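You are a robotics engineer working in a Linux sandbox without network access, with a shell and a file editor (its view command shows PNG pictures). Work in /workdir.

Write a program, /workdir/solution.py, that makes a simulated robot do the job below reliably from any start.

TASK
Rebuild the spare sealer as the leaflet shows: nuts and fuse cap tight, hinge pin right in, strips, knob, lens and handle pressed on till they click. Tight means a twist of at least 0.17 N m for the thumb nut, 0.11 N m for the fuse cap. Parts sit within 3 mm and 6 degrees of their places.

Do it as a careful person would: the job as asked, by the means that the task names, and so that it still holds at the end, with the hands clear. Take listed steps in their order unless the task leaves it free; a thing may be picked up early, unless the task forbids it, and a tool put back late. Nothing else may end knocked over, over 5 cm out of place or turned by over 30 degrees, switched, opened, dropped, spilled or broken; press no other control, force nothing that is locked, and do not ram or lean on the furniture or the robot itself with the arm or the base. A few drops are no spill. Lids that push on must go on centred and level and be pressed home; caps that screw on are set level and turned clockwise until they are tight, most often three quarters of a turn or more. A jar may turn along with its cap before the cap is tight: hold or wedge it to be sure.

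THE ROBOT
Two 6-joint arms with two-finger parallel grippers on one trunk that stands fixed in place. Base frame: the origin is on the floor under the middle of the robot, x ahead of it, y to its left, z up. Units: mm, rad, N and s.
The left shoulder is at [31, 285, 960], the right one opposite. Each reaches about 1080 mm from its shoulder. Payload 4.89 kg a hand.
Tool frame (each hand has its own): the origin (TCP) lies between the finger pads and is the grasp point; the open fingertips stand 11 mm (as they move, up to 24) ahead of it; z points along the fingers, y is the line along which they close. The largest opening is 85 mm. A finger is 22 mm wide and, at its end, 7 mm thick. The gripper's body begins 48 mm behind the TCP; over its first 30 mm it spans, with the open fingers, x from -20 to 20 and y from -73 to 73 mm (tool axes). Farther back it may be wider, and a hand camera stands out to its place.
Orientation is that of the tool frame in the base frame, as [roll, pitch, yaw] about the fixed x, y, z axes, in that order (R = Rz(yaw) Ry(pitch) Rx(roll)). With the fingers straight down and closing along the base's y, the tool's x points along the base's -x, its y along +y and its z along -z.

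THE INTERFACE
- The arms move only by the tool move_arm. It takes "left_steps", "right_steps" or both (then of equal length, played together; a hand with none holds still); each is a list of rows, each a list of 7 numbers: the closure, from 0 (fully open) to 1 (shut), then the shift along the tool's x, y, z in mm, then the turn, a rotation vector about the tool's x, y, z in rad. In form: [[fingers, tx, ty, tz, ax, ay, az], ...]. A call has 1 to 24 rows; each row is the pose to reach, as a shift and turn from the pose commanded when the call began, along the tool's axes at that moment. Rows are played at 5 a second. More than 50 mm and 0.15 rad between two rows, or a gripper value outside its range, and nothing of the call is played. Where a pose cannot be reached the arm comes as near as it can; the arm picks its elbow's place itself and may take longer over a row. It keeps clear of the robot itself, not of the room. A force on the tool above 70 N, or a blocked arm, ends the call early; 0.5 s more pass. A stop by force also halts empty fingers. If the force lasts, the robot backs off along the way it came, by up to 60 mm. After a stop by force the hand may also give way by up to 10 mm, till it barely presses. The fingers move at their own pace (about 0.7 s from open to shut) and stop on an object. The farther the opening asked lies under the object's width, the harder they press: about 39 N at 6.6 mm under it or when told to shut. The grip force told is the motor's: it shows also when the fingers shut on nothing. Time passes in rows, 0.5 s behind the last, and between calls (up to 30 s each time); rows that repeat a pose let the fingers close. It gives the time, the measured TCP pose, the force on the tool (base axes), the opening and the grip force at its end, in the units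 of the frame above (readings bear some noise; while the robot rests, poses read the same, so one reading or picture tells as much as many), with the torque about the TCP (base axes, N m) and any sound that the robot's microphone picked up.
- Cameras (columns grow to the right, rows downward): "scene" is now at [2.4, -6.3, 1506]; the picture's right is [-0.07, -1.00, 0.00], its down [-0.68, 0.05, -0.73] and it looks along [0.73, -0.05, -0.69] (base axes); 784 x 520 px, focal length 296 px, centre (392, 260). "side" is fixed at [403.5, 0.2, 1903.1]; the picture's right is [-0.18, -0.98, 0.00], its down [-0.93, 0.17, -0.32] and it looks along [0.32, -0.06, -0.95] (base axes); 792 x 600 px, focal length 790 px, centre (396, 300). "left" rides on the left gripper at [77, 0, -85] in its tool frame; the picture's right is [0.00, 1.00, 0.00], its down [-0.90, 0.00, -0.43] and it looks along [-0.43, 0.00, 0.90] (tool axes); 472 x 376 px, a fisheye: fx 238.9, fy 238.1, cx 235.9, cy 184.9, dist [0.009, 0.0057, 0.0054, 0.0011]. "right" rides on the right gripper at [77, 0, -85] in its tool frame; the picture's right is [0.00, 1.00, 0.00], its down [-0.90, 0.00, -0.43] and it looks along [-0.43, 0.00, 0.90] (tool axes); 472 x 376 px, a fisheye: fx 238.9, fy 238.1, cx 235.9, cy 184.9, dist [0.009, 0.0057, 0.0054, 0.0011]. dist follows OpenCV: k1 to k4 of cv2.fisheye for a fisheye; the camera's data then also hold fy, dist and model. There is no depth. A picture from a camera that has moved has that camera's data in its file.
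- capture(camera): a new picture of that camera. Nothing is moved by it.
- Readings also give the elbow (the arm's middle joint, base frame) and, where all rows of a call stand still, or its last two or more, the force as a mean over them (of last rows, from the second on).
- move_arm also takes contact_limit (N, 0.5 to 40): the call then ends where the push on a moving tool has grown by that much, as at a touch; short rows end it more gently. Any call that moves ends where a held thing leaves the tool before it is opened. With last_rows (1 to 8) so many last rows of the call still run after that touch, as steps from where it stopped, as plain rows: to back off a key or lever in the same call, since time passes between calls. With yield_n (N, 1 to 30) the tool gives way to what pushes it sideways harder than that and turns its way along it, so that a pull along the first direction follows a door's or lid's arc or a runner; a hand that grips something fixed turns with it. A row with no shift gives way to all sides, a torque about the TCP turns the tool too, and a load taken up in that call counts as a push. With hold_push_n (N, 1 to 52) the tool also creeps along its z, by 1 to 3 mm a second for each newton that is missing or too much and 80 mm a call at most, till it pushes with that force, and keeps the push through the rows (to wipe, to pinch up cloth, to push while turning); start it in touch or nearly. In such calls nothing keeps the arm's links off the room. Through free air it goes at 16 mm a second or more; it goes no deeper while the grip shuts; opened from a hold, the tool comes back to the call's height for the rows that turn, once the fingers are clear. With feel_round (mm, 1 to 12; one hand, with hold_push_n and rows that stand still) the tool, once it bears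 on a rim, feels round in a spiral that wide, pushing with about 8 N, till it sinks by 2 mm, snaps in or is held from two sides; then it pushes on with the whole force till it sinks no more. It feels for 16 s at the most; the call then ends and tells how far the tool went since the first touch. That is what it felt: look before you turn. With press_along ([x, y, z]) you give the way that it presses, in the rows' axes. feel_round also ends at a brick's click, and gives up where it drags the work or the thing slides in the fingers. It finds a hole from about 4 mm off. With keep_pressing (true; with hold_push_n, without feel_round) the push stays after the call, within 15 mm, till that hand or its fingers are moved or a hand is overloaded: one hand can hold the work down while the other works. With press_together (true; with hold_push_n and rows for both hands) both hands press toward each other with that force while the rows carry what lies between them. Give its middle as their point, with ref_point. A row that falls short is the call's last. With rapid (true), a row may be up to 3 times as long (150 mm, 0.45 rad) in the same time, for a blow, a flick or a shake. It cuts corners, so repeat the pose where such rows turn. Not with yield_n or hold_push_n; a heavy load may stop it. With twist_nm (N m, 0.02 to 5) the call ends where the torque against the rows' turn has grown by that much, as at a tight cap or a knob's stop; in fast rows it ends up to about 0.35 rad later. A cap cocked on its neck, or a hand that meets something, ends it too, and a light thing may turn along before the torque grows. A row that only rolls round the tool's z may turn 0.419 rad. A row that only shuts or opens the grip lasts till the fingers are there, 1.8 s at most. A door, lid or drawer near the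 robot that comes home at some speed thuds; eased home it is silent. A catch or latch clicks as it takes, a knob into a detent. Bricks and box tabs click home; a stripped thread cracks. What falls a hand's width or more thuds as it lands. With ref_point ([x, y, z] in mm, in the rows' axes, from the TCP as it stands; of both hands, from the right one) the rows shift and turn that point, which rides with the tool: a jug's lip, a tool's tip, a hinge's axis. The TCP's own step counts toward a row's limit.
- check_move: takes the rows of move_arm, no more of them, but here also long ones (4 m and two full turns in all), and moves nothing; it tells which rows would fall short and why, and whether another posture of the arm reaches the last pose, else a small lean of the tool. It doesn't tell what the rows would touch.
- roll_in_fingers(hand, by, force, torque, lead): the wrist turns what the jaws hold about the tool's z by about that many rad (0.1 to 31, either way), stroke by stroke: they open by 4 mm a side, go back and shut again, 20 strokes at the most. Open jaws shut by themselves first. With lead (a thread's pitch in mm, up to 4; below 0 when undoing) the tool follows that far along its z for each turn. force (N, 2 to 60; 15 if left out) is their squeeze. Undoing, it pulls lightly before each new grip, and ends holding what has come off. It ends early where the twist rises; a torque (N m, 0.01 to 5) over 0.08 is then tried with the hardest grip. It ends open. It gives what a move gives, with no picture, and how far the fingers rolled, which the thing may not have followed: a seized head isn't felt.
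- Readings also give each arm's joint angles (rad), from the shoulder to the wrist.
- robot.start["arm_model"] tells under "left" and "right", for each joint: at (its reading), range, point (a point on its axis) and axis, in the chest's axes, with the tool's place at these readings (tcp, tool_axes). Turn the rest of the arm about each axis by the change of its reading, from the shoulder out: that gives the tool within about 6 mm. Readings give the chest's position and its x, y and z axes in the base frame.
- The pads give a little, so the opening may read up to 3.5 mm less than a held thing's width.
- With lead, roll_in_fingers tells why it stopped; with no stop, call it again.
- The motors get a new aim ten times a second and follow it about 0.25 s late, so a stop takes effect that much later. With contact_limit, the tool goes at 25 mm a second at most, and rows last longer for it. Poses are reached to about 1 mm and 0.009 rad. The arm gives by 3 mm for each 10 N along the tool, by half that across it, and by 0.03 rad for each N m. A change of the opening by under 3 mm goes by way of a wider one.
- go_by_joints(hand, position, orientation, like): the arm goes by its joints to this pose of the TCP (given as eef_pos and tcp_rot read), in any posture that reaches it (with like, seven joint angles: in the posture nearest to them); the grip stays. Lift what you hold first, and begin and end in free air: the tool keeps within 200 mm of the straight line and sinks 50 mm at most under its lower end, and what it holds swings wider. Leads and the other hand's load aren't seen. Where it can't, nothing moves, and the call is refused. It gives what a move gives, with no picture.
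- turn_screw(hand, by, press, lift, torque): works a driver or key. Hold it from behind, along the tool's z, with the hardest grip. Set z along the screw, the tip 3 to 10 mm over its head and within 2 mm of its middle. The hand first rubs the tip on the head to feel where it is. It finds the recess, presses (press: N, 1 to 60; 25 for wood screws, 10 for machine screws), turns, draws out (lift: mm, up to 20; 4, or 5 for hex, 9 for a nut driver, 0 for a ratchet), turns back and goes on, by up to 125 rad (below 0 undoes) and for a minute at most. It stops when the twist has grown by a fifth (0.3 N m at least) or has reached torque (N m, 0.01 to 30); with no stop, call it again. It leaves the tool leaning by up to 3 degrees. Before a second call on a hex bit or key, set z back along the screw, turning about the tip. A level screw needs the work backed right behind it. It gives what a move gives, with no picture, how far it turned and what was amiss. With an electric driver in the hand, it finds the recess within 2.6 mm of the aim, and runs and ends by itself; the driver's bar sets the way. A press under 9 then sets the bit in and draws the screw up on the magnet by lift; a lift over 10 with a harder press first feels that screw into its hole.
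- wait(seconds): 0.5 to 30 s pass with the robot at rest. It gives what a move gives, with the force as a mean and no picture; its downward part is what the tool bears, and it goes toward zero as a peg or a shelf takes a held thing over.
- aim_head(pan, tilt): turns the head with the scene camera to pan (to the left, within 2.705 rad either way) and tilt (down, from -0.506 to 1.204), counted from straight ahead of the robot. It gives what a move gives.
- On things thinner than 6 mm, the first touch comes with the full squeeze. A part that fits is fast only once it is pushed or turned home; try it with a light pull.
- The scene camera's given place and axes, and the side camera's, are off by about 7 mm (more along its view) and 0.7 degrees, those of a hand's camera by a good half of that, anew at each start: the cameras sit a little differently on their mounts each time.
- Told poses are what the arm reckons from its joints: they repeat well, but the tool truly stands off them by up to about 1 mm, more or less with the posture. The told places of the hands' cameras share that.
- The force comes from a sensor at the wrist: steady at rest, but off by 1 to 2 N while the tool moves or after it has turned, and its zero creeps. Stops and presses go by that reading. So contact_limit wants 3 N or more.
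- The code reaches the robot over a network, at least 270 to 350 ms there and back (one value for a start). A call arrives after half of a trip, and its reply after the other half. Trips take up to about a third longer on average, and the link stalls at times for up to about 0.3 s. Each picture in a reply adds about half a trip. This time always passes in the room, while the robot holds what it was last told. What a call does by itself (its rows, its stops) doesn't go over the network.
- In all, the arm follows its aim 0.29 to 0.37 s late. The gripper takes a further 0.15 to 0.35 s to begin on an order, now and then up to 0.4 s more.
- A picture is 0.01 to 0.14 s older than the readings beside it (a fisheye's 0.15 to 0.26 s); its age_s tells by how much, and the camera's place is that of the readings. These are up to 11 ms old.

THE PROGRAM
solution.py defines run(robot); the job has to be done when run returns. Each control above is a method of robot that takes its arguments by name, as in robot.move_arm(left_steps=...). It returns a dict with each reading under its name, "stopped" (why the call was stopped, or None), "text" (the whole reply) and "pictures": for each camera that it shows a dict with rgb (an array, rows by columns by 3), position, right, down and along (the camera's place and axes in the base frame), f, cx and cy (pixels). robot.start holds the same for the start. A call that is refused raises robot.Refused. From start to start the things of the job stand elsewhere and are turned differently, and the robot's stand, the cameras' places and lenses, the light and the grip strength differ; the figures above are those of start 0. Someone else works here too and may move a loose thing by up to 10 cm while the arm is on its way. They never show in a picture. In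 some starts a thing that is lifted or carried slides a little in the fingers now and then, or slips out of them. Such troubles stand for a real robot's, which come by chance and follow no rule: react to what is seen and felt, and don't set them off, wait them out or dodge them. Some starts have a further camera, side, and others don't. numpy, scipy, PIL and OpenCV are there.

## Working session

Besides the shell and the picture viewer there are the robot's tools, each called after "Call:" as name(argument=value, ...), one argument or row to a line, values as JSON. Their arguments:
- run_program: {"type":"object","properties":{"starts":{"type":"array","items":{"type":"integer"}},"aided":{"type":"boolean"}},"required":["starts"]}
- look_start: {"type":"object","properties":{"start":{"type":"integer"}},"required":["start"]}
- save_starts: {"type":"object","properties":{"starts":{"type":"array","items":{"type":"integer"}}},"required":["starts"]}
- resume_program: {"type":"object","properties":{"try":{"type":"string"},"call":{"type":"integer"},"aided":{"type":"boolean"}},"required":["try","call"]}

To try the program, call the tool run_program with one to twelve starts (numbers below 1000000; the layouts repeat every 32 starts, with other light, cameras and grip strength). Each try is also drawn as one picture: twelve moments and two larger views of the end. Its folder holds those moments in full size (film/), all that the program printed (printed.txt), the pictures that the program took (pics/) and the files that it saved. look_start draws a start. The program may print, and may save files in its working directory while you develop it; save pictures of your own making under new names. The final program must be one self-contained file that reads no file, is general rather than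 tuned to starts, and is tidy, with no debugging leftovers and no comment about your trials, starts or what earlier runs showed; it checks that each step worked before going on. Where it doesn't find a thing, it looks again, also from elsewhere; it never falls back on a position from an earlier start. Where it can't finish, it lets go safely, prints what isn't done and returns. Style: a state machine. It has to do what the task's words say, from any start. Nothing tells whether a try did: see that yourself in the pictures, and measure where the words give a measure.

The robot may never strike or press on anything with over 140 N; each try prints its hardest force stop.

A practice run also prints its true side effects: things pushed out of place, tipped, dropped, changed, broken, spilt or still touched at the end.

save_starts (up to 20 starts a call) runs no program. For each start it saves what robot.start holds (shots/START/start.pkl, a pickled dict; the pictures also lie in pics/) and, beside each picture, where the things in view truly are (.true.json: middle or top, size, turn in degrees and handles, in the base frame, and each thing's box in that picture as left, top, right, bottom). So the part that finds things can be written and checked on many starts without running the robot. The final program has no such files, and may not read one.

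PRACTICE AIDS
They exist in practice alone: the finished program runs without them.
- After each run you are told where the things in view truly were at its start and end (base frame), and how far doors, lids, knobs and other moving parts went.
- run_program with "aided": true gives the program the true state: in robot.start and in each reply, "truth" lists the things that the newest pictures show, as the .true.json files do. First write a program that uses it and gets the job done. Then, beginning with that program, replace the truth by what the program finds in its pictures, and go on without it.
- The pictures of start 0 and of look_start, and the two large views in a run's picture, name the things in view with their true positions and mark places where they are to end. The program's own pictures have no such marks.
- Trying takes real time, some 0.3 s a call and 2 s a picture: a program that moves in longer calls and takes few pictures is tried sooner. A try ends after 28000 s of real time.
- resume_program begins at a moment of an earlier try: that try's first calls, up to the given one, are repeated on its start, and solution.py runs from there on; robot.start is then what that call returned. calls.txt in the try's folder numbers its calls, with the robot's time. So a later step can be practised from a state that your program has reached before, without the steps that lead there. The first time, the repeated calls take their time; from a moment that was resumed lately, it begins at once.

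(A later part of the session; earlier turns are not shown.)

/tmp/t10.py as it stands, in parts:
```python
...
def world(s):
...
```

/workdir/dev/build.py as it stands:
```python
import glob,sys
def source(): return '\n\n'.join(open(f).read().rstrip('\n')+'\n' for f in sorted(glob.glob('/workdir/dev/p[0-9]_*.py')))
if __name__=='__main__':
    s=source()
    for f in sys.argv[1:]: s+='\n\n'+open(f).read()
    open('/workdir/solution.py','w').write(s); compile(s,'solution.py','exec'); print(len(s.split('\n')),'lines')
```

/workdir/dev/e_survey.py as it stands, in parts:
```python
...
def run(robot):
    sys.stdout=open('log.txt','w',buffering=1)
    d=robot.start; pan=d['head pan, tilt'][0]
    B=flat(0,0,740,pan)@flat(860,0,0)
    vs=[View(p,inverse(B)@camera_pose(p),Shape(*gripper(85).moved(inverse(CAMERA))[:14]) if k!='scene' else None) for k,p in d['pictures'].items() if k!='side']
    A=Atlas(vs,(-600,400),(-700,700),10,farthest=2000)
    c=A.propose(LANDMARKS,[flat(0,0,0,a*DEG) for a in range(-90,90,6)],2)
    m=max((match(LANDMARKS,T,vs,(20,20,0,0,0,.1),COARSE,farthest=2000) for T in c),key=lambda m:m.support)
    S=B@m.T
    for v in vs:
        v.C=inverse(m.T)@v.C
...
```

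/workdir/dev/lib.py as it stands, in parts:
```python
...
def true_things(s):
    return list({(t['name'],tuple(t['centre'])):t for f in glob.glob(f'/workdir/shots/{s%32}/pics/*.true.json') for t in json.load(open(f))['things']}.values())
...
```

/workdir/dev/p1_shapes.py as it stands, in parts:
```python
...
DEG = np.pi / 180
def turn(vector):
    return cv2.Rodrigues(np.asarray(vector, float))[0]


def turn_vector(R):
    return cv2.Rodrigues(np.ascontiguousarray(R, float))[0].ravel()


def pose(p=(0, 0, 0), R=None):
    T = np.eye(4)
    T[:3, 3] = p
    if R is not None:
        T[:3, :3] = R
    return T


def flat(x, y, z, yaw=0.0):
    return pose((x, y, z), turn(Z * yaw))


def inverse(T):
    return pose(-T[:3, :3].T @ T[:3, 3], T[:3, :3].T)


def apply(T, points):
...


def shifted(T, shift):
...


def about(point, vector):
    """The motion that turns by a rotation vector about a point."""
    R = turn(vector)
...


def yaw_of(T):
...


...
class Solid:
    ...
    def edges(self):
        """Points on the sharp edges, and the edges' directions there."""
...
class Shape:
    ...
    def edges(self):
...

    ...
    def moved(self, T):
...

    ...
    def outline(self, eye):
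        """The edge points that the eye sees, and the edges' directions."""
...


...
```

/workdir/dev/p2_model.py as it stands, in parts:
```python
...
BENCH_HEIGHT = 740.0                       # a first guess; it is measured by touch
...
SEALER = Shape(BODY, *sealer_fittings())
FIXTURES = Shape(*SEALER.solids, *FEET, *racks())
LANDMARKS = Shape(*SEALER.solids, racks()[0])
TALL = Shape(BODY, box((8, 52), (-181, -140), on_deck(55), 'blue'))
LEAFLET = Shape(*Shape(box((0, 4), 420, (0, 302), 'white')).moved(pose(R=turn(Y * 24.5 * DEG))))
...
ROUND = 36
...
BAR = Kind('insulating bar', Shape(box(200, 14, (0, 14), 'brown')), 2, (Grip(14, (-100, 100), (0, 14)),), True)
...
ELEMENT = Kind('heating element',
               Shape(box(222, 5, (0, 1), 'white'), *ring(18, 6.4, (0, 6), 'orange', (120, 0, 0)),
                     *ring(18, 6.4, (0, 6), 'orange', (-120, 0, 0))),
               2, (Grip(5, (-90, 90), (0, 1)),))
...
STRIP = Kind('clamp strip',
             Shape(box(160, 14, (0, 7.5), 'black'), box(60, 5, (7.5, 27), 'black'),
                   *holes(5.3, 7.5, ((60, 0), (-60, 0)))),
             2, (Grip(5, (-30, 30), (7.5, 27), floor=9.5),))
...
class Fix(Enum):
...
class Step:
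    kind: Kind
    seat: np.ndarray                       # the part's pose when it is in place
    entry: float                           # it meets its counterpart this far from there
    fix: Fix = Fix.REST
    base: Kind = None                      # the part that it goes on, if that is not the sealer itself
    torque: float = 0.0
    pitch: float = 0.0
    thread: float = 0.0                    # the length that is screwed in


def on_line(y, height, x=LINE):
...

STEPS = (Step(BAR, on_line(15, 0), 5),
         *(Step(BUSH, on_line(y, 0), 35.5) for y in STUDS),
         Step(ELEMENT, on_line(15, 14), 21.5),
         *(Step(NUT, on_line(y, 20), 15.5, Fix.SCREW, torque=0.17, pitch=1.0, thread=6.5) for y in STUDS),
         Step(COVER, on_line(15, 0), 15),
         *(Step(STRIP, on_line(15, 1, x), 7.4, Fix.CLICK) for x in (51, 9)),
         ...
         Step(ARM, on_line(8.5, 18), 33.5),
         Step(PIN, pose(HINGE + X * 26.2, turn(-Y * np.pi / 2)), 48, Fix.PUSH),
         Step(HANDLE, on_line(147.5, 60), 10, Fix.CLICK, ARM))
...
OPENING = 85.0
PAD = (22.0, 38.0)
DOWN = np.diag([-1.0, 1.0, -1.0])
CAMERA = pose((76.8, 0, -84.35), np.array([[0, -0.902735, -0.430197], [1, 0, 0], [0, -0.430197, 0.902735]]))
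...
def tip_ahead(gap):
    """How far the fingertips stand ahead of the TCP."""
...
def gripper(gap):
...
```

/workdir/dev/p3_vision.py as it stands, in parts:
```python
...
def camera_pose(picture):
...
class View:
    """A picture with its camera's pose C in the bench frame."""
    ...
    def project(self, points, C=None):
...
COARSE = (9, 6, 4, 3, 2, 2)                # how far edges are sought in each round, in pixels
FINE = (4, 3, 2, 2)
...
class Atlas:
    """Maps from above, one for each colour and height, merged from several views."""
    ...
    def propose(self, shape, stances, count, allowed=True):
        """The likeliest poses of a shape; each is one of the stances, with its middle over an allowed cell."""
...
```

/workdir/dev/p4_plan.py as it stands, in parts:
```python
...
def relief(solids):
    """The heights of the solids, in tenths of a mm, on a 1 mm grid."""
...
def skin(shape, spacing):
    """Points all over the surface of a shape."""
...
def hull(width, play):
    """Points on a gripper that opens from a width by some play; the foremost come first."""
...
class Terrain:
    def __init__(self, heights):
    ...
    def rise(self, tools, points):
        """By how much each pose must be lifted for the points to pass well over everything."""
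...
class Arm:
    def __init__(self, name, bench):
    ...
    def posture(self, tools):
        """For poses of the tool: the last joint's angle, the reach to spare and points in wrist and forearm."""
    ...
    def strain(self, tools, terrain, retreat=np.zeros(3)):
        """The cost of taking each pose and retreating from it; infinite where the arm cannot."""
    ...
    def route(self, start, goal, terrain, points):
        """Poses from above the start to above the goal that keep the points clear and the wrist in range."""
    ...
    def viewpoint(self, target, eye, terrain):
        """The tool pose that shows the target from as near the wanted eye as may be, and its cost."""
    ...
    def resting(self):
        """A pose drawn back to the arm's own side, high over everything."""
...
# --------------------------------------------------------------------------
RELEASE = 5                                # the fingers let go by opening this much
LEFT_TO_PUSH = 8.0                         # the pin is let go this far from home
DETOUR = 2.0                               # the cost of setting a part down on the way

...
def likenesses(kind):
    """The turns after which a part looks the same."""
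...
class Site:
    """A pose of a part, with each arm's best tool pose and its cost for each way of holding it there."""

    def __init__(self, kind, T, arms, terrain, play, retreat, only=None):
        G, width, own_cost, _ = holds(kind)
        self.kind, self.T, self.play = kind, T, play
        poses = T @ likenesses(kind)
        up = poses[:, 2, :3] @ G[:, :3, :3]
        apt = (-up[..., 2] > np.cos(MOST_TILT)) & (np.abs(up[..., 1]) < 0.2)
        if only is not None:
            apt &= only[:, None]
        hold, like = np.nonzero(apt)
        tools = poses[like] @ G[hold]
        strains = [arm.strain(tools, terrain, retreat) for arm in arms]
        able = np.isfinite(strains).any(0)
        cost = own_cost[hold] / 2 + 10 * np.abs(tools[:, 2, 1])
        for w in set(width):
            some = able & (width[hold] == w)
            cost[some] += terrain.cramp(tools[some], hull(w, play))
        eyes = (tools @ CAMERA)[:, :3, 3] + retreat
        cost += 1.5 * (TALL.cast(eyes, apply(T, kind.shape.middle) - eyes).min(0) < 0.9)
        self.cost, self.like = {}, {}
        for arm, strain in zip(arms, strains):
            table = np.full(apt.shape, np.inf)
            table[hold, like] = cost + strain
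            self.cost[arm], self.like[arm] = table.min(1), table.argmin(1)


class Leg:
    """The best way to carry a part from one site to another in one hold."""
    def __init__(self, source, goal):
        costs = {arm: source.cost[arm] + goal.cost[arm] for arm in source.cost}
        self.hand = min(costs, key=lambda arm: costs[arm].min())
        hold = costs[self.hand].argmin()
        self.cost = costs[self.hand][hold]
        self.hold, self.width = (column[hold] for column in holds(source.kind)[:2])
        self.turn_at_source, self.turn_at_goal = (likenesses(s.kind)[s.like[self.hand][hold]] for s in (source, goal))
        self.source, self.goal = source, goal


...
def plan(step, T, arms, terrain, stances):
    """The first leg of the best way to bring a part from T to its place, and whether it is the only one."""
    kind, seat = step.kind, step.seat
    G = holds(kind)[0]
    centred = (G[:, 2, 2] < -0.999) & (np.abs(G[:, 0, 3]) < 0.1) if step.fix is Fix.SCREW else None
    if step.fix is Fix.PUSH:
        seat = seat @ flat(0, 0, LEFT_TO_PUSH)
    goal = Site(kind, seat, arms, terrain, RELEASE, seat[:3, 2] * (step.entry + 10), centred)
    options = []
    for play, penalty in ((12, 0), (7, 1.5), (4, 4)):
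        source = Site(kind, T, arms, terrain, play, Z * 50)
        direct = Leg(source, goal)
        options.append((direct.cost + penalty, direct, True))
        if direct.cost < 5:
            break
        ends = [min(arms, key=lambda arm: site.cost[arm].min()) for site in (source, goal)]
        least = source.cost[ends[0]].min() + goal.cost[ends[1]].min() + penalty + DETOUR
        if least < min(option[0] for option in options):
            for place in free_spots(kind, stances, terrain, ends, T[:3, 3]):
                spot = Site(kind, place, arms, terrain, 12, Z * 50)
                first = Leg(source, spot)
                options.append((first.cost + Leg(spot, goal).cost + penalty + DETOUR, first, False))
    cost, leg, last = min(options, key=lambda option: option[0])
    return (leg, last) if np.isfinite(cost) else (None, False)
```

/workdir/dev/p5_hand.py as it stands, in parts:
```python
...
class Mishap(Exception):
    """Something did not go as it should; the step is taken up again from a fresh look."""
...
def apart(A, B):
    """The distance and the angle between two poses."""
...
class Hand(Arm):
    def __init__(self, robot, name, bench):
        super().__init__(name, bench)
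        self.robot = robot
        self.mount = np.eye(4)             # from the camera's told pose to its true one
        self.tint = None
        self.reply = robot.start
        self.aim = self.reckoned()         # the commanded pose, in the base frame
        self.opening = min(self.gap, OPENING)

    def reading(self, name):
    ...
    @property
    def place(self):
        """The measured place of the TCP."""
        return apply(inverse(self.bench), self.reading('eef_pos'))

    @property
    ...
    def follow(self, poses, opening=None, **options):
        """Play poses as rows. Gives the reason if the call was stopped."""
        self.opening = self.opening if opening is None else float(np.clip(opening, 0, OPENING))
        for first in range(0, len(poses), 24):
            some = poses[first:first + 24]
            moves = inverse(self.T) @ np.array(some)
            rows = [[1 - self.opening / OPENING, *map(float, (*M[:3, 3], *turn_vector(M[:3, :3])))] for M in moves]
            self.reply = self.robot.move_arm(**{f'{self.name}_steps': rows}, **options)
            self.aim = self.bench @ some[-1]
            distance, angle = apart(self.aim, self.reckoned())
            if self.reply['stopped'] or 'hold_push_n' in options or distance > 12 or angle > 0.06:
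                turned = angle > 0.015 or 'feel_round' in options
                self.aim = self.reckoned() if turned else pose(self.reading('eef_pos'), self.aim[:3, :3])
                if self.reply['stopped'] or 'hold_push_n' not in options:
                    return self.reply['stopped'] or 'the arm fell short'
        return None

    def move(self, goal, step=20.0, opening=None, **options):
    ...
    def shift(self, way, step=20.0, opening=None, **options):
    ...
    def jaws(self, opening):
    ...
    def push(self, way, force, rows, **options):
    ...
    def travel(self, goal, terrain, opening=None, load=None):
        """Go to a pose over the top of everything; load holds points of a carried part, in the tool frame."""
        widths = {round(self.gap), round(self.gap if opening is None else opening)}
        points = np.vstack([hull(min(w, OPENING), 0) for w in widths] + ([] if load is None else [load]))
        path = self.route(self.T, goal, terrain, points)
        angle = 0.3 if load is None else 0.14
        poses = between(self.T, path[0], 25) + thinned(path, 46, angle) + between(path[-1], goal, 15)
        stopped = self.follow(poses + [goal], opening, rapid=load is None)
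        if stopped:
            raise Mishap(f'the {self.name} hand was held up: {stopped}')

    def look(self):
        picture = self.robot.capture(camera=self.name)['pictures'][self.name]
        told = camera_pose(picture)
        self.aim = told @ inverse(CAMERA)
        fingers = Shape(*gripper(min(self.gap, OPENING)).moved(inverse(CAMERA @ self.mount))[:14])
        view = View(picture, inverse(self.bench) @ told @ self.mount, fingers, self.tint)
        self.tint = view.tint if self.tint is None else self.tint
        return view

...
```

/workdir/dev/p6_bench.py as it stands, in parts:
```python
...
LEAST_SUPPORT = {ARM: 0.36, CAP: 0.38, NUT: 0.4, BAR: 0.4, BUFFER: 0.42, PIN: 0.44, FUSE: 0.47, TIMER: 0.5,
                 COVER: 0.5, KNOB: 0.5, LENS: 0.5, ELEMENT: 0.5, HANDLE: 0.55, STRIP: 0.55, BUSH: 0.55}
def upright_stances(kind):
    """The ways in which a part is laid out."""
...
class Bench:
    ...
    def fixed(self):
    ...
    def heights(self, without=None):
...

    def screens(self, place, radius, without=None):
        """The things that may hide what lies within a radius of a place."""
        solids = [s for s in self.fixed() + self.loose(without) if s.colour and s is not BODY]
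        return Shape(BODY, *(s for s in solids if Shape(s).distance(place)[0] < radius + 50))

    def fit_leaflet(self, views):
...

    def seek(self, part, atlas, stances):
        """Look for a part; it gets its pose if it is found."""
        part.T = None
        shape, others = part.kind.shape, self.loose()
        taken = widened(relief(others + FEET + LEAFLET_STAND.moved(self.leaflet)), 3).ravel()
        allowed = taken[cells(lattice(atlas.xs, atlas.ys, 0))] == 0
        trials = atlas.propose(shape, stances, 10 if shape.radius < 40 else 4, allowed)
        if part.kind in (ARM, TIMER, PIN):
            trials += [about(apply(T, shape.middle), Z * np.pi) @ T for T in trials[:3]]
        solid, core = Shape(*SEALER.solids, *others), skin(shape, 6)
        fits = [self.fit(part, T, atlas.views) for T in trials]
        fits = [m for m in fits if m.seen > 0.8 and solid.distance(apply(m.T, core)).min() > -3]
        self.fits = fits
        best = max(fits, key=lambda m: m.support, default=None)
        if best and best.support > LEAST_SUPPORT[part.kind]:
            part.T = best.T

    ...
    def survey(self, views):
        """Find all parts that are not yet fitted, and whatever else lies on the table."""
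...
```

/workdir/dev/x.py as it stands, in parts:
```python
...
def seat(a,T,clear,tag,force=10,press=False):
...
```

```bash
cd /workdir && cat > /tmp/t11.py <<'E'
import sys; sys.path.insert(0,'/tmp')
from t10 import *
empty=Terrain(relief([]))
for s,i in((21,0),(26,0),(9,0),(21,7),(21,8),(9,7),(9,8),(26,15),(24,0),(12,0)):
    b,B=world(s); arms=[Arm(n,B) for n in('right','left')]; p=b.parts[i]
    for q,st in zip(b.parts[:i],STEPS): q.T=st.seat
    o=[]
    for ter in(empty,Terrain(relief(FIXTURES.solids)),Terrain(relief(b.fixed())),Terrain(b.heights(p))):
        S=Site(p.kind,p.T,arms,ter,4,Z*50); o.append([round(S.cost[a].min(),1) for a in arms])
    print(s,p.kind.name,p.centre,round(yaw_of(p.T)/DEG),np.array(o).tolist())
for y0 in(-110,-160,-60):
    B=flat(863.3,y0,740)
    for n in('left','right'):
        a=Arm(n,B); print(y0,n,a.posture(np.array([pose((30,135,z),DOWN) for z in(96,110,125,150)]))[1])
print([(s,t['centre'][2]) for s in range(32) for t in true_things(s) if t['name']=='heating element' and t['centre'][2]<760])
E
python3 /tmp/t11.py; cut -c1-200 runs/006_start6/log.txt | grep -i -E "roll|twist" | head -20
```

```text
21 insulating bar [ 84.7  -11.8    6.97] 89 [[2.6, 4.2], [inf, inf], [inf, inf], [inf, inf]]
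26 insulating bar [116.2  -66.02   6.88] 97 [[inf, 4.7], [inf, inf], [inf, inf], [inf, inf]]
9 insulating bar [-95.11  25.81   7.  ] -87 [[0.3, inf], [inf, inf], [inf, inf], [inf, inf]]
21 clamp strip [ 38.1  343.78  13.5 ] 7 [[inf, 0.1], [inf, 0.1], [inf, 0.1], [inf, 0.1]]
21 clamp strip [ 34.27 432.15  13.5 ] 142 [[inf, 0.2], [inf, 0.2], [inf, 0.2], [inf, 0.2]]
9 clamp strip [-15.2  341.89  13.  ] -4 [[0.6, inf], [0.6, inf], [0.6, inf], [0.6, inf]]
9 clamp strip [  1.06 424.62  13.  ] 178 [[inf, inf], [inf, inf], [inf, inf], [inf, inf]]
26 spare sealer arm [-84.7  -58.58  25.87] -88 [[0.2, 0.2], [inf, inf], [inf, inf], [inf, inf]]
24 insulating bar [-92.27 -34.42   7.34] 88 [[0.3, 0.3], [inf, inf], [inf, inf], [inf, inf]]
12 insulating bar [-37.51 212.13   7.31] 5 [[1.2, 0.2], [1.4, 1.4], [1.4, 1.4], [2.1, 1.7]]
-110 left [ -3.92  -6.05  -8.58 -13.4 ]
-110 right [-26.42 -28.49 -30.96 -35.65]
-160 left [-26.42 -28.49 -30.96 -35.65]
-160 right [ -3.92  -6.05  -8.58 -13.4 ]
-60 left [16.37 14.19 11.59  6.65]
-60 right [-50.98 -53.   -55.4  -59.96]
[(0, 757.0), (8, 749.0), (24, 757.0), (26, 749.0)]
```

```bash
cd /workdir && python3 - <<'E'
s=open('dev/p4_plan.py').read()
s=s.replace("def __init__(self, kind, T, arms, terrain, play, retreat, only=None):","def __init__(self, kind, T, arms, terrain, play, retreat, leans=(0,)):")
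s=s.replace("""        poses = T @ likenesses(kind)
""","""        self.turns = np.vstack([about(Z * (kind.grips[0].up[1] - 5), X * a * DEG) @ likenesses(kind) for a in leans])
        poses = T @ self.turns
""")
s=s.replace(""" & (np.abs(up[..., 1]) < 0.2)
        if only is not None:
            apt &= only[:, None]
""",""" & (np.abs(up[..., 1]) < 0.1 + max(leans) * DEG)
""")
s=s.replace("(likenesses(s.kind)[s.like[self.hand][hold]] for s in (source, goal))","(site.turns[site.like[self.hand][hold]] for site in (source, goal))")
a=s.index("    kind, seat = step.kind, step.seat"); b=s.index("        direct = Leg(source, goal)")
s=s[:a]+'''    kind, way = step.kind, step.seat[:3, 2]
    goal = Site(kind, shifted(step.seat, way * step.short), arms, terrain, RELEASE, way * (step.entry + 10))
    leans = (0,) if kind.turns == ROUND else range(-24, 25, 8) if kind in (BAR, STRIP) else (-8, 0, 8)
    options = []
    for play, raised, penalty in ((12, 0, 0), (7, 0, 1.5), (4, 0, 4), (12, 3.5, 6)):
        source = Site(kind, shifted(T, Z * raised), arms, terrain, play, Z * 50, leans)
'''+s[b:]
s=s.replace("LEFT_TO_PUSH = 8.0                         # the pin is let go this far from home\n","")
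s=s.replace("RELEASE = 5 ","RELEASE = 4 ")
open('dev/p4_plan.py','w').write(s)
s=open('dev/p2_model.py').read()
s=s.replace("    torque: float = 0.0\n","    short: float = 0.0                     # it is let go this far from its place\n    torque: float = 0.0\n")
s=s.replace("Step(ELEMENT, on_line(15, 14), 21.5)","Step(ELEMENT, on_line(15, 14), 21.5, short=6)").replace("48, Fix.PUSH)","48, Fix.PUSH, short=8)")
open('dev/p2_model.py','w').write(s)
E
python3 /tmp/t10.py $(seq 0 15) > /tmp/o1 & python3 /tmp/t10.py $(seq 16 31) >/tmp/o2; wait; cat /tmp/o1 /tmp/o2
```

```text
0 -110 strip:l0@0r2@15 strip:l0@8r1@0 10
1 -160 cover:r4@15 strip:r4@15 strip:r4@17 5
2 -110 cover:l5@23 strip:l0@8r1@0 6
3 -60 cover:r4@15 strip:l0@0r3@15 6
4 -60 cover:l5@15 strip:l0@0r3@15 pin:r5@11p7 6
5 -210 cover:l2@23r3@15 strip:l0@0r1@0 7
6 -10 bar:l7@17 strip:l4@15 pin:l6@27r1@10 5
7 188 6
8 -160 bush:l4@23 element:NONE strip:l0@0r1@0 strip:r5@17 6
9 -476 strip:r7@22 6
10 -210 strip:l1@8r1@0 5
11 498 pin:l4@22p7l1@10 6
12 -9 bar:l6@0 strip:l4@15 lens:r4@8 6
13 497 bush:l4@15 5
14 -60 bar:l5@8r1@15 cover:l4@23 strip:l0@0r3@15 buffer:r4@23 7
15 -110 cover:r5@23 strip:l0@8r2@15 strip:l0@8r1@0 6
16 -110 cover:r4@23 strip:l0@0r2@15 strip:l0@0r1@0 9
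17 -10 strip:l4@15 6
18 -110 strip:l0@0r2@15 strip:l0@0r1@0 pin:r2@19r1@10 7
19 -60 bar:l5@15 cover:l4@23 strip:l0@0r3@15 7
20 -60 bar:r6@8 cover:l4@23 strip:l0@0r3@15 6
21 -11 bar:NONE strip:NONE 6
22 189 lens:r4@30 6
23 -10 bar:r5@0 strip:l4@15 5
24 -10 bar:r7@0 strip:l4@15 module:l5@15 6
25 -159 bar:r4@16 cover:r4@23 strip:l0@8r1@0 strip:l0@0r1@0 6
26 -9 bar:r14@27r2@15 element:l6@0 strip:l4@15 arm:NONE pin:r2@12r1@10 6
27 -10 strip:l4@15 buffer:r4@30 5
28 -160 strip:r5@17 strip:l0@0r1@0 6
29 -110 strip:l0@0r2@15 strip:l0@0r1@0 6
30 -10 strip:l4@15 pin:r5@11 6
31 -10 bush:NONE strip:l4@15 module:l5@15 6
```

```bash
cd /workdir && python3 - <<'E'
s=open('dev/p5_hand.py').read()
s=s.replace('''    def place(self):
        """The measured place of the TCP."""
        return apply(inverse(self.bench), self.reading('eef_pos'))
''','''    def actual(self):
        """The tool's pose at its measured place."""
        return inverse(self.bench) @ pose(self.reading('eef_pos'), self.aim[:3, :3])
''')
s=s.replace('''            self.aim = self.bench @ some[-1]
''','''            self.clicked |= 'click' in self.reply['text']
            self.aim = self.bench @ some[-1]
''')
s=s.replace("        self.tint = None\n","        self.tint = None\n        self.clicked = self.parked = False\n")
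s=s.replace("        path = self.route(self.T, goal, terrain, points)\n","        path = self.route(self.T, goal, terrain, points)\n        self.parked = False\n")
open('dev/p5_hand.py','w').write(s)
s=open('dev/p6_bench.py').read()
s=s.replace('''    def screens(self''','''    def terrain(self, without=None):
        return Terrain(self.heights(without))

    def airspace(self, without=None):
        """The terrain for passing over; it leaves room for small parts wherever they may have got to."""
        return Terrain(np.maximum(self.heights(without), 330))

    def screens(self''')
open('dev/p6_bench.py','w').write(s)
E
cat > dev/p7_job.py <<'E'
# --------------------------------------------------------------------------
# The job
# --------------------------------------------------------------------------
# Camera places and the points looked at, for the left hand; the right one mirrors them.
NEAR_VIEWS = (((-90, 110, 300), (-50, 60, 50)), ((-95, 130, 175), (0, 110, 50)), ((-5, 205, 190), (0, 115, 50)),
              ((100, 130, 220), (55, 110, 30)), ((-10, 25, 185), (0, 120, 50)))
WIDE_VIEWS = (((110, 30, 230), (100, 30, 0)), ((-130, 70, 260), (-130, 70, 0)), ((-320, 100, 240), (-220, 100, 0)),
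              ((-270, 290, 240), (-190, 290, 0)), ((-180, 480, 270), (-140, 470, 0)), ((40, 470, 270), (40, 470, 0)),
              ((110, 290, 250), (90, 290, 0)))
TRIES = 7                                  # for each step


class State(Enum):
    FIND_SEALER = auto()
    CALIBRATE = auto()
    PLAN = auto()
    SEARCH = auto()
    PICK = auto()
    SET_DOWN = auto()
    INSERT = auto()
    PRESS = auto()
    SCREW = auto()
    CHECK = auto()
    RECOVER = auto()
    FINISH = auto()
    DONE = auto()


class Job:
    """Each state is a method that does its work and names the next state."""

    def __init__(self, robot):
        self.robot = robot
        self.hands, self.bench = [], None
        self.index = self.mishaps = 0
        self.leg, self.last_leg = None, False
        self.held = None                   # the carried part's pose in the tool frame

    @property
    def step(self):
        return STEPS[self.index]

    @property
    def part(self):
        return self.bench.parts[self.index]

    def run(self):
        state = State.FIND_SEALER
        while state is not State.DONE:
            try:
                state = getattr(self, state.name.lower())()
            except (Mishap, self.robot.Refused) as trouble:
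                print(f'{self.step.kind.name}: {trouble}')
                self.mishaps += 1
                state = State.RECOVER if self.mishaps < TRIES else State.FINISH

    # ----- Looking -----
    def park(self, hand):
        if not hand.parked:
            hand.travel(hand.resting(), self.bench.airspace())
            hand.parked = True

    def engage(self, hand):
        """Only one hand is over the bench at a time."""
        for other in self.hands:
            if other is not hand:
                self.park(other)
        return hand

    def views(self, hand, sights):
        airspace, views = self.bench.airspace(), []
        for eye, target in sights:
            tool, cost = hand.viewpoint(target, eye, airspace)
            if np.isfinite(cost):
                self.engage(hand).travel(tool, airspace, OPENING)
                views.append(hand.look())
        return views

    def find_sealer(self):
        start = self.robot.start
        ahead, tilt = start['head pan, tilt']
        fingers = Shape(*gripper(OPENING).moved(inverse(CAMERA))[:14])
        pictures = {name: picture for name, picture in start['pictures'].items() if name != 'side'}
        for pan in ahead + np.array([0, 0.35, -0.35, 0.7, -0.7]):
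            if pan != ahead:
                self.robot.aim_head(pan=float(pan), tilt=float(tilt))
                pictures.update(self.robot.capture(camera='scene')['pictures'])
            guess = flat(0, 0, BENCH_HEIGHT, pan) @ flat(860, 0, 0)
            views = [View(p, inverse(guess) @ camera_pose(p), None if name == 'scene' else fingers)
                     for name, p in pictures.items()]
            atlas = Atlas(views, (-600, 400), (-700, 700), 10, farthest=2000)
            trials = atlas.propose(LANDMARKS, [flat(0, 0, 0, a * DEG) for a in range(-90, 90, 6)], 2)
            fits = [match(LANDMARKS, T, views, (20, 20, 0, 0, 0, 0.1), COARSE, farthest=2000) for T in trials]
            sealer = max(fits, key=lambda m: m.support, default=None)
            if sealer and sealer.support > 0.12:
                break
        else:
            print('The sealer was not found.')
            return State.FINISH
        for view in views:
            view.C = inverse(sealer.T) @ view.C
            error = match(LANDMARKS, np.eye(4), [view], (5, 5, 5, 0.012, 0.012, 0.012), COARSE,
                          centre=view.C[:3, 3], farthest=2000)
            view.C = inverse(error.T) @ view.C
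        fits = [match(LEAFLET, flat(140, y, 0), views, (80, 80, 0, 0, 0, 0.3), (25, 18, 12, *COARSE), TALL,
                      farthest=2000) for y in (-60, 60)]
        self.bench = Bench(max(fits, key=lambda m: m.support).T)
        self.hands = [Hand(self.robot, name, guess @ sealer.T) for name in ('left', 'right')]
        return State.CALIBRATE

    def calibrate(self):
        overview = []
        for hand in self.hands:
            near = self.views(hand, np.multiply(NEAR_VIEWS, (1, hand.side, 1)))
            hand.bench = hand.bench @ match(LANDMARKS, np.eye(4), near[:1], (12, 12, 0, 0, 0, 0.04), (12, *COARSE)).T
            if hand.calibrate(near, (8, 8, 3, 0.02), COARSE) < 0.35:
                print(f'The {self.name} camera does not show the sealer.')
                return State.FINISH
            wide = self.views(hand, np.multiply(WIDE_VIEWS, (1, hand.side, 1)))
            overview += near[::3] + wide
            self.bench.fit_leaflet(overview)
        self.bench.survey(overview)
        return State.PLAN

    def search(self):
        views = [view for hand in self.hands for view in self.views(hand, np.multiply(WIDE_VIEWS, (1, hand.side, 1)))]
        self.bench.survey(views)
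        if self.part.T is None:
            raise Mishap('not found')
        return State.PLAN

    # ----- Fetching -----
    def plan(self):
        part = self.part
        if part.T is None:
            return State.SEARCH
        stances = [T for T in upright_stances(part.kind) if T[2, 3] < 5]
        self.leg, self.last_leg = plan(self.step, part.T, self.hands, self.bench.terrain(part),
                                       stances[::max(1, len(stances) // 8)])
        if self.leg is None:
            raise Mishap('no way to take it was found')
        return State.PICK

    def pick(self):
        part, leg, hand = self.part, self.leg, self.engage(self.leg.hand)
        opening = leg.width + leg.source.play
        above = shifted(part.T @ leg.turn_at_source @ leg.hold, Z * 30)
        airspace = self.bench.airspace()
        wide = max(opening, 60)
        above = shifted(above, Z * max(airspace.rise(above[None], hull(wide, 0))[0], 0))
        hand.travel(above, airspace, wide)
        found = self.bench.confirm(part, hand.look())
        if found is None:
            part.T = None
            raise Mishap('it is no longer where it was')
        part.T, moved = found, apart(found, part.T)
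        if moved[0] > 3 or moved[1] * part.kind.shape.radius > 4:
            return State.PLAN
        tool = part.T @ leg.turn_at_source @ leg.hold
        hand.move(shifted(tool, Z * (above[2, 3] - tool[2, 3])), opening=opening)
        if hand.move(tool, 4, contact_limit=5):
            if hand.actual[2, 3] - tool[2, 3] > 3.5:
                raise Mishap('the fingers met something on the way down')
            hand.shift(Z * 0.3)
        hand.jaws(0)
        if not self.holding():
            raise Mishap('the fingers did not get it')
        self.held = gripped(inverse(hand.actual) @ part.T @ leg.turn_at_source)
        return State.INSERT if self.last_leg else State.SET_DOWN

    def holding(self):
        return max(self.leg.width - 4, 1.5) < self.leg.hand.gap < self.leg.width + 4

    def carry(self, T):
        """Bring the held part to a pose."""
        load = apply(self.held, skin(self.part.kind.shape, 12))
        self.leg.hand.travel(T @ inverse(self.held), self.bench.airspace(self.part), load=load)
        if not self.holding():
            raise Mishap('it slipped out of the fingers')

    def let_go(self, T):
        """Open the fingers, leaving the part at T, and lift them clear."""
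        hand = self.leg.hand
        hand.jaws(self.leg.width + RELEASE)
        self.part.T, self.held = T, None
        self.lift(hand)

    def lift(self, hand):
        hand.shift(Z * max(self.bench.terrain().rise(hand.T[None], hull(60, 0))[0], 0))

    def set_down(self):
        hand, T = self.leg.hand, self.leg.goal.T @ self.leg.turn_at_goal
        self.carry(shifted(T, Z * 12))
        if not hand.shift(-Z * 20, 2, contact_limit=3):
            raise Mishap('it did not meet the table')
        self.let_go(self.leg.goal.T)
        return State.PLAN

    # ----- Fitting -----
    def seat_in(self, view, in_front):
        """Where a view shows the step's seat."""
        step = self.step
        base = next((p for p in self.bench.parts if p.kind is step.base), None)
        screens = Shape(*self.bench.screens(step.seat[:3, 3], 150, self.part).solids, *in_front)
        sealer = match(SEALER, np.eye(4), [view], (1, 1, 0.4, 0, 0, 0.003), FINE, screens, step.seat[:3, 3], farthest=260)
        if base is None:
            return sealer.T @ step.seat
        planned = STEPS[self.bench.parts.index(base)].seat
        found = match(base.kind.shape, sealer.T @ base.T, [view], (1, 1, 0, 0, 0, 0.01), COARSE[1:], screens)
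        return found.T @ inverse(planned) @ step.seat

    def see_held(self, view):
        """Measure how the part lies in the fingers."""
        hand, shape = self.leg.hand, self.part.kind.shape
        T, across = hand.T @ self.held, hand.T[:3, 1]
        axes = np.c_[np.cross(across, Z), across, Z]
        pads = apply(hand.T, Z * (tip_ahead(hand.gap) - 5))
        firm = match(shape, T, [view], (1, 0.6, 0.15, 0.004, 0.015, 0.008), COARSE[1:], None, pads, axes)
        slid = match(shape, T, [view], (5, 0.6, 3, 0.004, 0.15, 0.008), (22, 15, *COARSE), None, pads, axes)
        found = slid if slid.support > 1.15 * firm.support + 0.03 else firm
        self.held = inverse(hand.T) @ found.T

    def line_up(self, heights):
        """Bring the held part in line with its seat, by sight. Gives the seat as seen."""
        hand, step = self.leg.hand, self.step
        for height in heights:
            view = hand.look()
            self.see_held(view)
            seat = self.seat_in(view, step.kind.shape.moved(hand.T @ self.held))
            hand.move(seat @ flat(0, 0, step.entry + height) @ self.leg.turn_at_goal @ inverse(self.held), 4)
        return seat

    def height_over(self, seat):
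        return (inverse(seat) @ self.leg.hand.actual @ self.held)[2, 3]

    def insert(self):
        hand, step = self.leg.hand, self.step
        way = -step.seat[:3, 2]
        self.carry(step.seat @ flat(0, 0, step.entry + 10) @ self.leg.turn_at_goal)
        seat = self.line_up((4, 2))
        hand.clicked = False
        for _ in range(2):
            end = step.short if step.short else -1.5
            hand.shift(way * (self.height_over(seat) - end), 2, contact_limit=4)
            if self.height_over(seat) < step.short + step.thread + 1.3:
                break
            hand.push(way, 8, 2, feel_round=3)
            if self.height_over(seat) < step.short + step.thread + 1.3:
                break
        if step.fix is Fix.CLICK and not hand.clicked:
            hand.push(way, 25, 6)
        if self.height_over(seat) > step.short + step.thread + 3:
            raise Mishap('it did not go in')
        self.let_go(step.seat)
        return {Fix.SCREW: State.SCREW, Fix.REST: State.CHECK}.get(step.fix, State.PRESS)

    def press(self):
        step, part = self.step, self.part
        way = -step.seat[:3, 2]
        if step.fix is Fix.CLICK and self.leg.hand.clicked:
            return State.CHECK
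        hand, tool = pressing_pose(step, self.leg.hand, self.hands, self.bench.terrain(part))
        self.engage(hand).travel(shifted(tool, -way * (step.short + 9)), self.bench.airspace(), 0)
        hand.clicked = False
        hand.move(shifted(tool, way * 2), 2, contact_limit=6)
        for force in (20, 35, 50) if step.fix is Fix.CLICK else (12,):
            hand.push(way, force, 6)
            if hand.clicked:
                break
        left = (tool - hand.actual)[:3, 3] @ way
        hand.shift(-way * 6)
        self.lift(hand)
        self.leg.hand = hand
        if left > 2:
            raise Mishap('it could not be pressed home')
        return State.CHECK

    def screw(self):
        step, part = self.step, self.part
        hand, arc = screwing_arc(step, self.leg.hand, self.hands, self.bench.terrain(part))
        width = step.kind.grips[0].width
        self.engage(hand).travel(shifted(arc[0], Z * 35), self.bench.airspace(), 50)
        self.leg.hand = hand
        seat = self.seat_in(hand.look(), part.solids)
        arc = seat @ inverse(step.seat) @ arc
        sweep = (len(arc) - 1) * ARC_STEP
        stroke = [shifted(T, Z * step.pitch * (sweep - k * ARC_STEP) / (2 * np.pi)) for k, T in enumerate(arc)]
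        hand.jaws(width + 7)
        hand.move(stroke[0], 5, contact_limit=6)
        for _ in range(int(1.5 * 2 * np.pi * step.thread / step.pitch / sweep) + 2):
            hand.jaws(0)
            if hand.follow(stroke[1:], twist_nm=2 * step.torque):
                break
            hand.jaws(width + 7)
            hand.follow(stroke[-4::-3] + stroke[:1], rapid=True)
        else:
            raise Mishap('it does not get tight')
        hand.jaws(width + 7)
        self.lift(hand)
        return State.CHECK

    def check(self):
        hand, part, step = self.leg.hand, self.part, self.step
        hand.jaws(70)
        view = hand.look()
        seat = self.seat_in(view, part.solids)
        screens = self.bench.screens(part.centre, part.kind.shape.radius, part)
        found = match(part.kind.shape, seat, [view], (1.5, 1.5, 1.5, 0.01, 0.02, 0.02), COARSE, screens)
        print('CHECK', step.kind.name, xyzr(inverse(seat) @ found.T), found.support, found.seen)
        part.fitted, self.mishaps = True, 0
        if self.index == len(STEPS) - 1:
            return State.FINISH
        self.index += 1
        return State.PLAN

    # ----- Trouble, and the end -----
    def recover(self):
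        return State.FINISH

    def finish(self):
        for hand in self.hands:
            hand.jaws(hand.gap + 4)
            self.park(hand)
        print('Not done:', [p.kind.name for p in self.bench.parts if not p.fitted])
        return State.DONE


def run(robot):
    Job(robot).run()
E
cat >> dev/p4_plan.py <<'E'


def gripped(H):
    """A part's pose in the tool frame once the closing fingers have centred it."""
    H = about(Z * 15, np.cross(H[:3, 1], Y) * np.sign(H[1, 1])) @ H
    return shifted(H, -Y * H[1, 3])


def pressing_pose(step, favoured, arms, terrain):
    """An arm, and its pose with the shut fingertips on a part that is home."""
    top = apply(step.seat, Z * step.kind.shape.edges[0][:, 2].max())
    if step.fix is Fix.PUSH:
        turns = [turn(X * a * DEG) @ turn(Y * b * DEG) @ turn(Z * c) @ DOWN
                 for a, b, c in product(range(-40, 41, 10), range(-40, 1, 10), (0, np.pi))]
        tools = np.array([pose(top - 4 * Z - R @ (PAD[0] / 2 * np.sign(R[0, 0]), 0, tip_ahead(0)), R) for R in turns])
    else:
        turns = [turn(Z * a * DEG) @ turn(X * b * DEG) @ DOWN for a, b in product(range(0, 360, 15), range(-30, 31, 5))]
        tools = np.array([pose(top - R @ (0, -7.5 * np.sign(R[2, 1].round(3)), tip_ahead(0)), R) for R in turns])
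    cramp = terrain.cramp(tools, hull(0, 0))
    costs = {arm: arm.strain(tools, terrain, 20 * step.seat[:3, 2]) + cramp + (arm is not favoured) for arm in arms}
    arm = min(arms, key=lambda arm: costs[arm].min())
    return arm, tools[costs[arm].argmin()]


ARC_STEP = 2 * np.pi / 45


def screwing_arc(step, favoured, arms, terrain):
    """An arm, and its poses along the longest clockwise stroke on a nut or cap that is home."""
    grip = step.kind.grips[0]
    options = []
    for pitch in np.array([0, 5, -5, 10, -10, 18, -18]) * DEG:
        R = turn(Y * pitch) @ DOWN
        hold = pose(Z * max(grip.up[1] - 16, 1.5) - tip_ahead(grip.width) * R[:, 2], R)
        tools = np.array([step.seat @ flat(0, 0, 0, -k * ARC_STEP) @ hold for k in range(45)])
        room = np.isfinite(terrain.cramp(tools, hull(grip.width, 7)))
        for arm in arms:
            able = room & np.isfinite(arm.strain(tools, terrain, Z * 35))
            for first in np.flatnonzero(able & ~np.roll(able, 1)):
                count = np.roll(able, -first).argmin()
                worth = count + 6 * (arm is favoured) - 40 * abs(pitch)
                options.append((worth, arm, np.roll(tools, -first, axis=0)[:count]))
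    return max(options, key=lambda option: option[0])[1:]
E
python3 - <<'E'
s=open('/workdir/dev/p6_bench.py').read()
s=s.replace('''    def seek(self''','''    def confirm(self, part, view):
        """A part's pose from one close view, or None if it is not where it was."""
        shape = part.kind.shape
        found = match(shape, part.T, [view], (2, 2, 0, 0, 0, 0.03), COARSE, self.screens(part.centre, shape.radius, part))
        print('CONFIRM', xyzr(found.T @ inverse(part.T))[3:], found.T[:3, 3] - part.T[:3, 3], found.support, found.seen)
        return found.T if found.support > 0.6 * LEAST_SUPPORT[part.kind] else None

    def seek(self''')
open('/workdir/dev/p6_bench.py','w').write(s)
E
cat > dev/e_debug.py <<'E'
import sys,pickle,time,traceback,os
np.set_printoptions(precision=2,suppress=True,linewidth=200)
def xyzr(T): return np.r_[T[:3,3],turn_vector(T[:3,:3])/DEG]
class Spy:
    def __init__(s,r): s.r=r; s.start=r.start; s.Refused=r.Refused; s.n=0; s.job=None; s.t=0
    def truth(s,o):
        j=s.job
        if 'truth' in o and j.hands and j.leg:
            tt=o['truth']; tt=tt['things'] if isinstance(tt,dict) else tt
            return [apply(inverse(j.leg.hand.bench),np.array(t['centre'],float)).round(1).tolist() for t in tt if t['name']==j.step.kind.name]
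        return ''
    def move_arm(s,**k):
        s.n+=1; o=s.r.move_arm(**k); n='left' if 'left_steps' in k else 'right'; rows=k.pop(n+'_steps'); s.t=o['time']
        h=[h for h in s.job.hands if h.name==n][0]
        extra={a:b for a,b in o.items() if not a.startswith(('left_','right_','chest','head')) and a not in('time','stopped','text','pictures','truth')}
        print(f"   #{s.n} t{o['time']} {n[0]} rows{len(rows)} {k} ->",apply(inverse(h.bench),np.array(o[n+'_eef_pos'])),'F',o[n+'_force'],'M',o[n+'_wrist_torque'],'gap',o[n+'_finger_gap'],o[n+'_grasp_force'],(o['stopped'] or '')[:70],extra or '','REACH' if 'out of reach' in o['text'] else '')
        return o
    def capture(s,**k):
        s.n+=1; o=s.r.capture(**k); print(f'   #{s.n} capture',k['camera'],s.truth(o)); return o
    def __getattr__(s,a):
        s.n+=1; return getattr(s.r,a)
def _wrap(cls,name,before=None,after=None):
    f=getattr(cls,name)
    def g(self,*a,**k):
        c=before(self,*a,**k) if before else None
        r=f(self,*a,**k)
        if after: after(self,c,r,*a,**k)
        return r
    setattr(cls,name,g)
def _save(j,n):
    print(f'== {n} {j.index} {j.step.kind.name} t{j.robot.t} call{j.robot.n} cpu{time.process_time():.0f}')
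    if n in('plan','recover','finish') and j.bench:
        os.makedirs('st',exist_ok=True)
        pickle.dump(dict(index=j.index,parts=[(p.T,p.fitted) for p in j.bench.parts],L=j.bench.leaflet,clutter=cv2.imencode('.png',j.bench.clutter.astype(np.uint16))[1],hands=[(h.name,h.bench,h.mount,h.tint,h.parked) for h in j.hands]),open(f'st/{j.robot.n}.pkl','wb'))
for _s in State:
    if hasattr(Job,_s.name.lower()): _wrap(Job,_s.name.lower(),lambda j,n=_s.name.lower():_save(j,n))
_wrap(Job,'plan',None,lambda j,c,r:j.leg and j.part.T is not None and print('PLAN',j.leg.hand.name,round(j.leg.cost,1),'last',j.last_leg,'play',j.leg.source.play,'hold',j.leg.hold[:3,3],'pitch',round(np.arctan2(-j.leg.hold[0,2],-j.leg.hold[2,2])/DEG),'part',xyzr(j.part.T)))
_wrap(Job,'see_held',lambda j,*a,**k:j.held,lambda j,c,r,*a,**k:print('HELD',j.held[:3,3]-c[:3,3],xyzr(j.held@inverse(c))[3:]))
_wrap(Job,'seat_in',None,lambda j,c,r,*a:print('SEAT',r[:3,3]-j.step.seat[:3,3],xyzr(r@inverse(j.step.seat))[5].round(2)))
_wrap(Job,'height_over',None,lambda j,c,r,seat:print('OVER',xyzr(inverse(seat@j.leg.turn_at_goal)@j.leg.hand.actual@j.held)))
_wrap(Hand,'calibrate',None,lambda h,c,r,*a:print('CAL',xyzr(h.bench),xyzr(h.mount),r))
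_wrap(Bench,'seek',None,lambda b,c,r,p,*a:print('SEEK',p.kind.name,None if p.T is None else xyzr(p.T),np.sort([m.support for m in b.fits])[::-1][:3]))
_match=match
def match(shape,T,views,*a,**k):
    m=_match(shape,T,views,*a,**k)
    if len(views)==1 and _spy.job.leg and shape is not SEALER:
        v=views[0]; im=cv2.resize(v.rgb[...,::-1],None,fx=2,fy=2,interpolation=cv2.INTER_CUBIC)
        for q in v.project(apply(m.T,shape.outline(apply(inverse(m.T),v.C[:3,3]))[0]))*2+.5:
            if np.abs(q).max()<3000: cv2.circle(im,tuple(np.round(q*16).astype(int)),10,(255,0,255),-1,cv2.LINE_AA,4)
        os.makedirs('ov',exist_ok=True); cv2.imwrite(f'ov/{_spy.n}.jpg',im); print(f'      match {m.support:.2f} seen {m.seen:.2f}',m.T[:3,3]-T[:3,3],xyzr(m.T@inverse(T))[3:])
    return m
RESUME=None
def run(robot):
    global _spy
    out=sys.stdout; sys.stdout=open('log.txt','w',buffering=1)
    _spy=Spy(robot); j=_spy.job=Job(_spy)
    if RESUME:
        d=pickle.load(open(RESUME,'rb')); j.index=d['index']; j.bench=Bench(d['L']); j.bench.clutter=cv2.imdecode(d['clutter'],-1).astype(np.int16)
        for p,(T,f) in zip(j.bench.parts,d['parts']): p.T,p.fitted=T,f
        for n,B,M,ti,pk in d['hands']:
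            h=Hand(_spy,n,B); h.mount,h.tint,h.parked=M,ti,pk; j.hands.append(h)
        j.find_sealer=lambda:State.PLAN
    try: j.run()
    except Exception: traceback.print_exc(file=sys.stdout); raise
    finally: sys.stdout=out
E
python3 dev/build.py dev/e_debug.py
```

```text
1736 lines
```

Call:
run_program(
  starts=[7],
  aided=true,
)

```text
start 7: the program ran to its end; ended at 548 s after 198 calls; force stops 0; side effects: none; picture: runs/010_start7/film.png
truly, at the start (base frame, mm): ceramic bush middle [778.0, -210.0, 747.0], turned -156.0 degrees; ceramic bush middle [900.0, -145.0, 747.0], turned -56.0 degrees; insulating bar middle [749.0, 64.0, 758.0], turned 100.0 degrees; heating element middle [702.0, 190.0, 761.0], turned -90.0 degrees; glass cloth cover middle [842.0, 459.0, 749.0], turned -7.0 degrees; timer module middle [624.0, 488.0, 757.0], turned -52.0 degrees; cartridge fuse middle [600.0, -72.0, 759.0], turned -50.0 degrees; rubber buffer middle [631.0, -255.0, 761.0], turned 114.0 degrees; spare sealer arm middle [650.0, 188.0, 776.0], turned -90.0 degrees; hinge pin middle [664.0, -217.0, 746.0], turned -104.0 degrees; thumb nut middle [811.0, -60.0, 746.0], turned -16.0 degrees; thumb nut middle [778.0, -161.0, 746.0], turned -86.0 degrees; clamp strip middle [834.0, 555.0, 753.0], turned -21.0 degrees; clamp strip middle [928.0, 626.0, 753.0], turned 170.0 degrees; timer knob middle [838.0, -326.0, 749.0], turned 43.0 degrees; fuse cap middle [934.0, -228.0, 754.0], turned 147.0 degrees
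truly, at the end (base frame, mm): ceramic bush middle [893.0, 84.0, 797.0], turned 167.0 degrees; ceramic bush middle [893.0, 325.0, 797.0], turned 56.0 degrees; insulating bar middle [893.0, 205.0, 797.0], turned 90.0 degrees; heating element middle [893.0, 204.0, 807.0], turned -90.0 degrees; glass cloth cover middle [842.0, 459.0, 749.0], turned -7.0 degrees; timer module middle [624.0, 488.0, 757.0], turned -52.0 degrees; cartridge fuse middle [600.0, -72.0, 759.0], turned -50.0 degrees; rubber buffer middle [631.0, -255.0, 761.0], turned 114.0 degrees; spare sealer arm middle [650.0, 188.0, 776.0], turned -90.0 degrees; hinge pin middle [664.0, -217.0, 746.0], turned -104.0 degrees; thumb nut middle [811.0, -60.0, 746.0], turned -16.0 degrees; thumb nut middle [845.0, 329.0, 796.0], turned -152.0 degrees; clamp strip middle [834.0, 555.0, 753.0], turned -21.0 degrees; clamp strip middle [928.0, 626.0, 753.0], turned 170.0 degrees; timer knob middle [838.0, -326.0, 749.0], turned 43.0 degrees; fuse cap middle [934.0, -228.0, 754.0], turned 147.0 degrees
```

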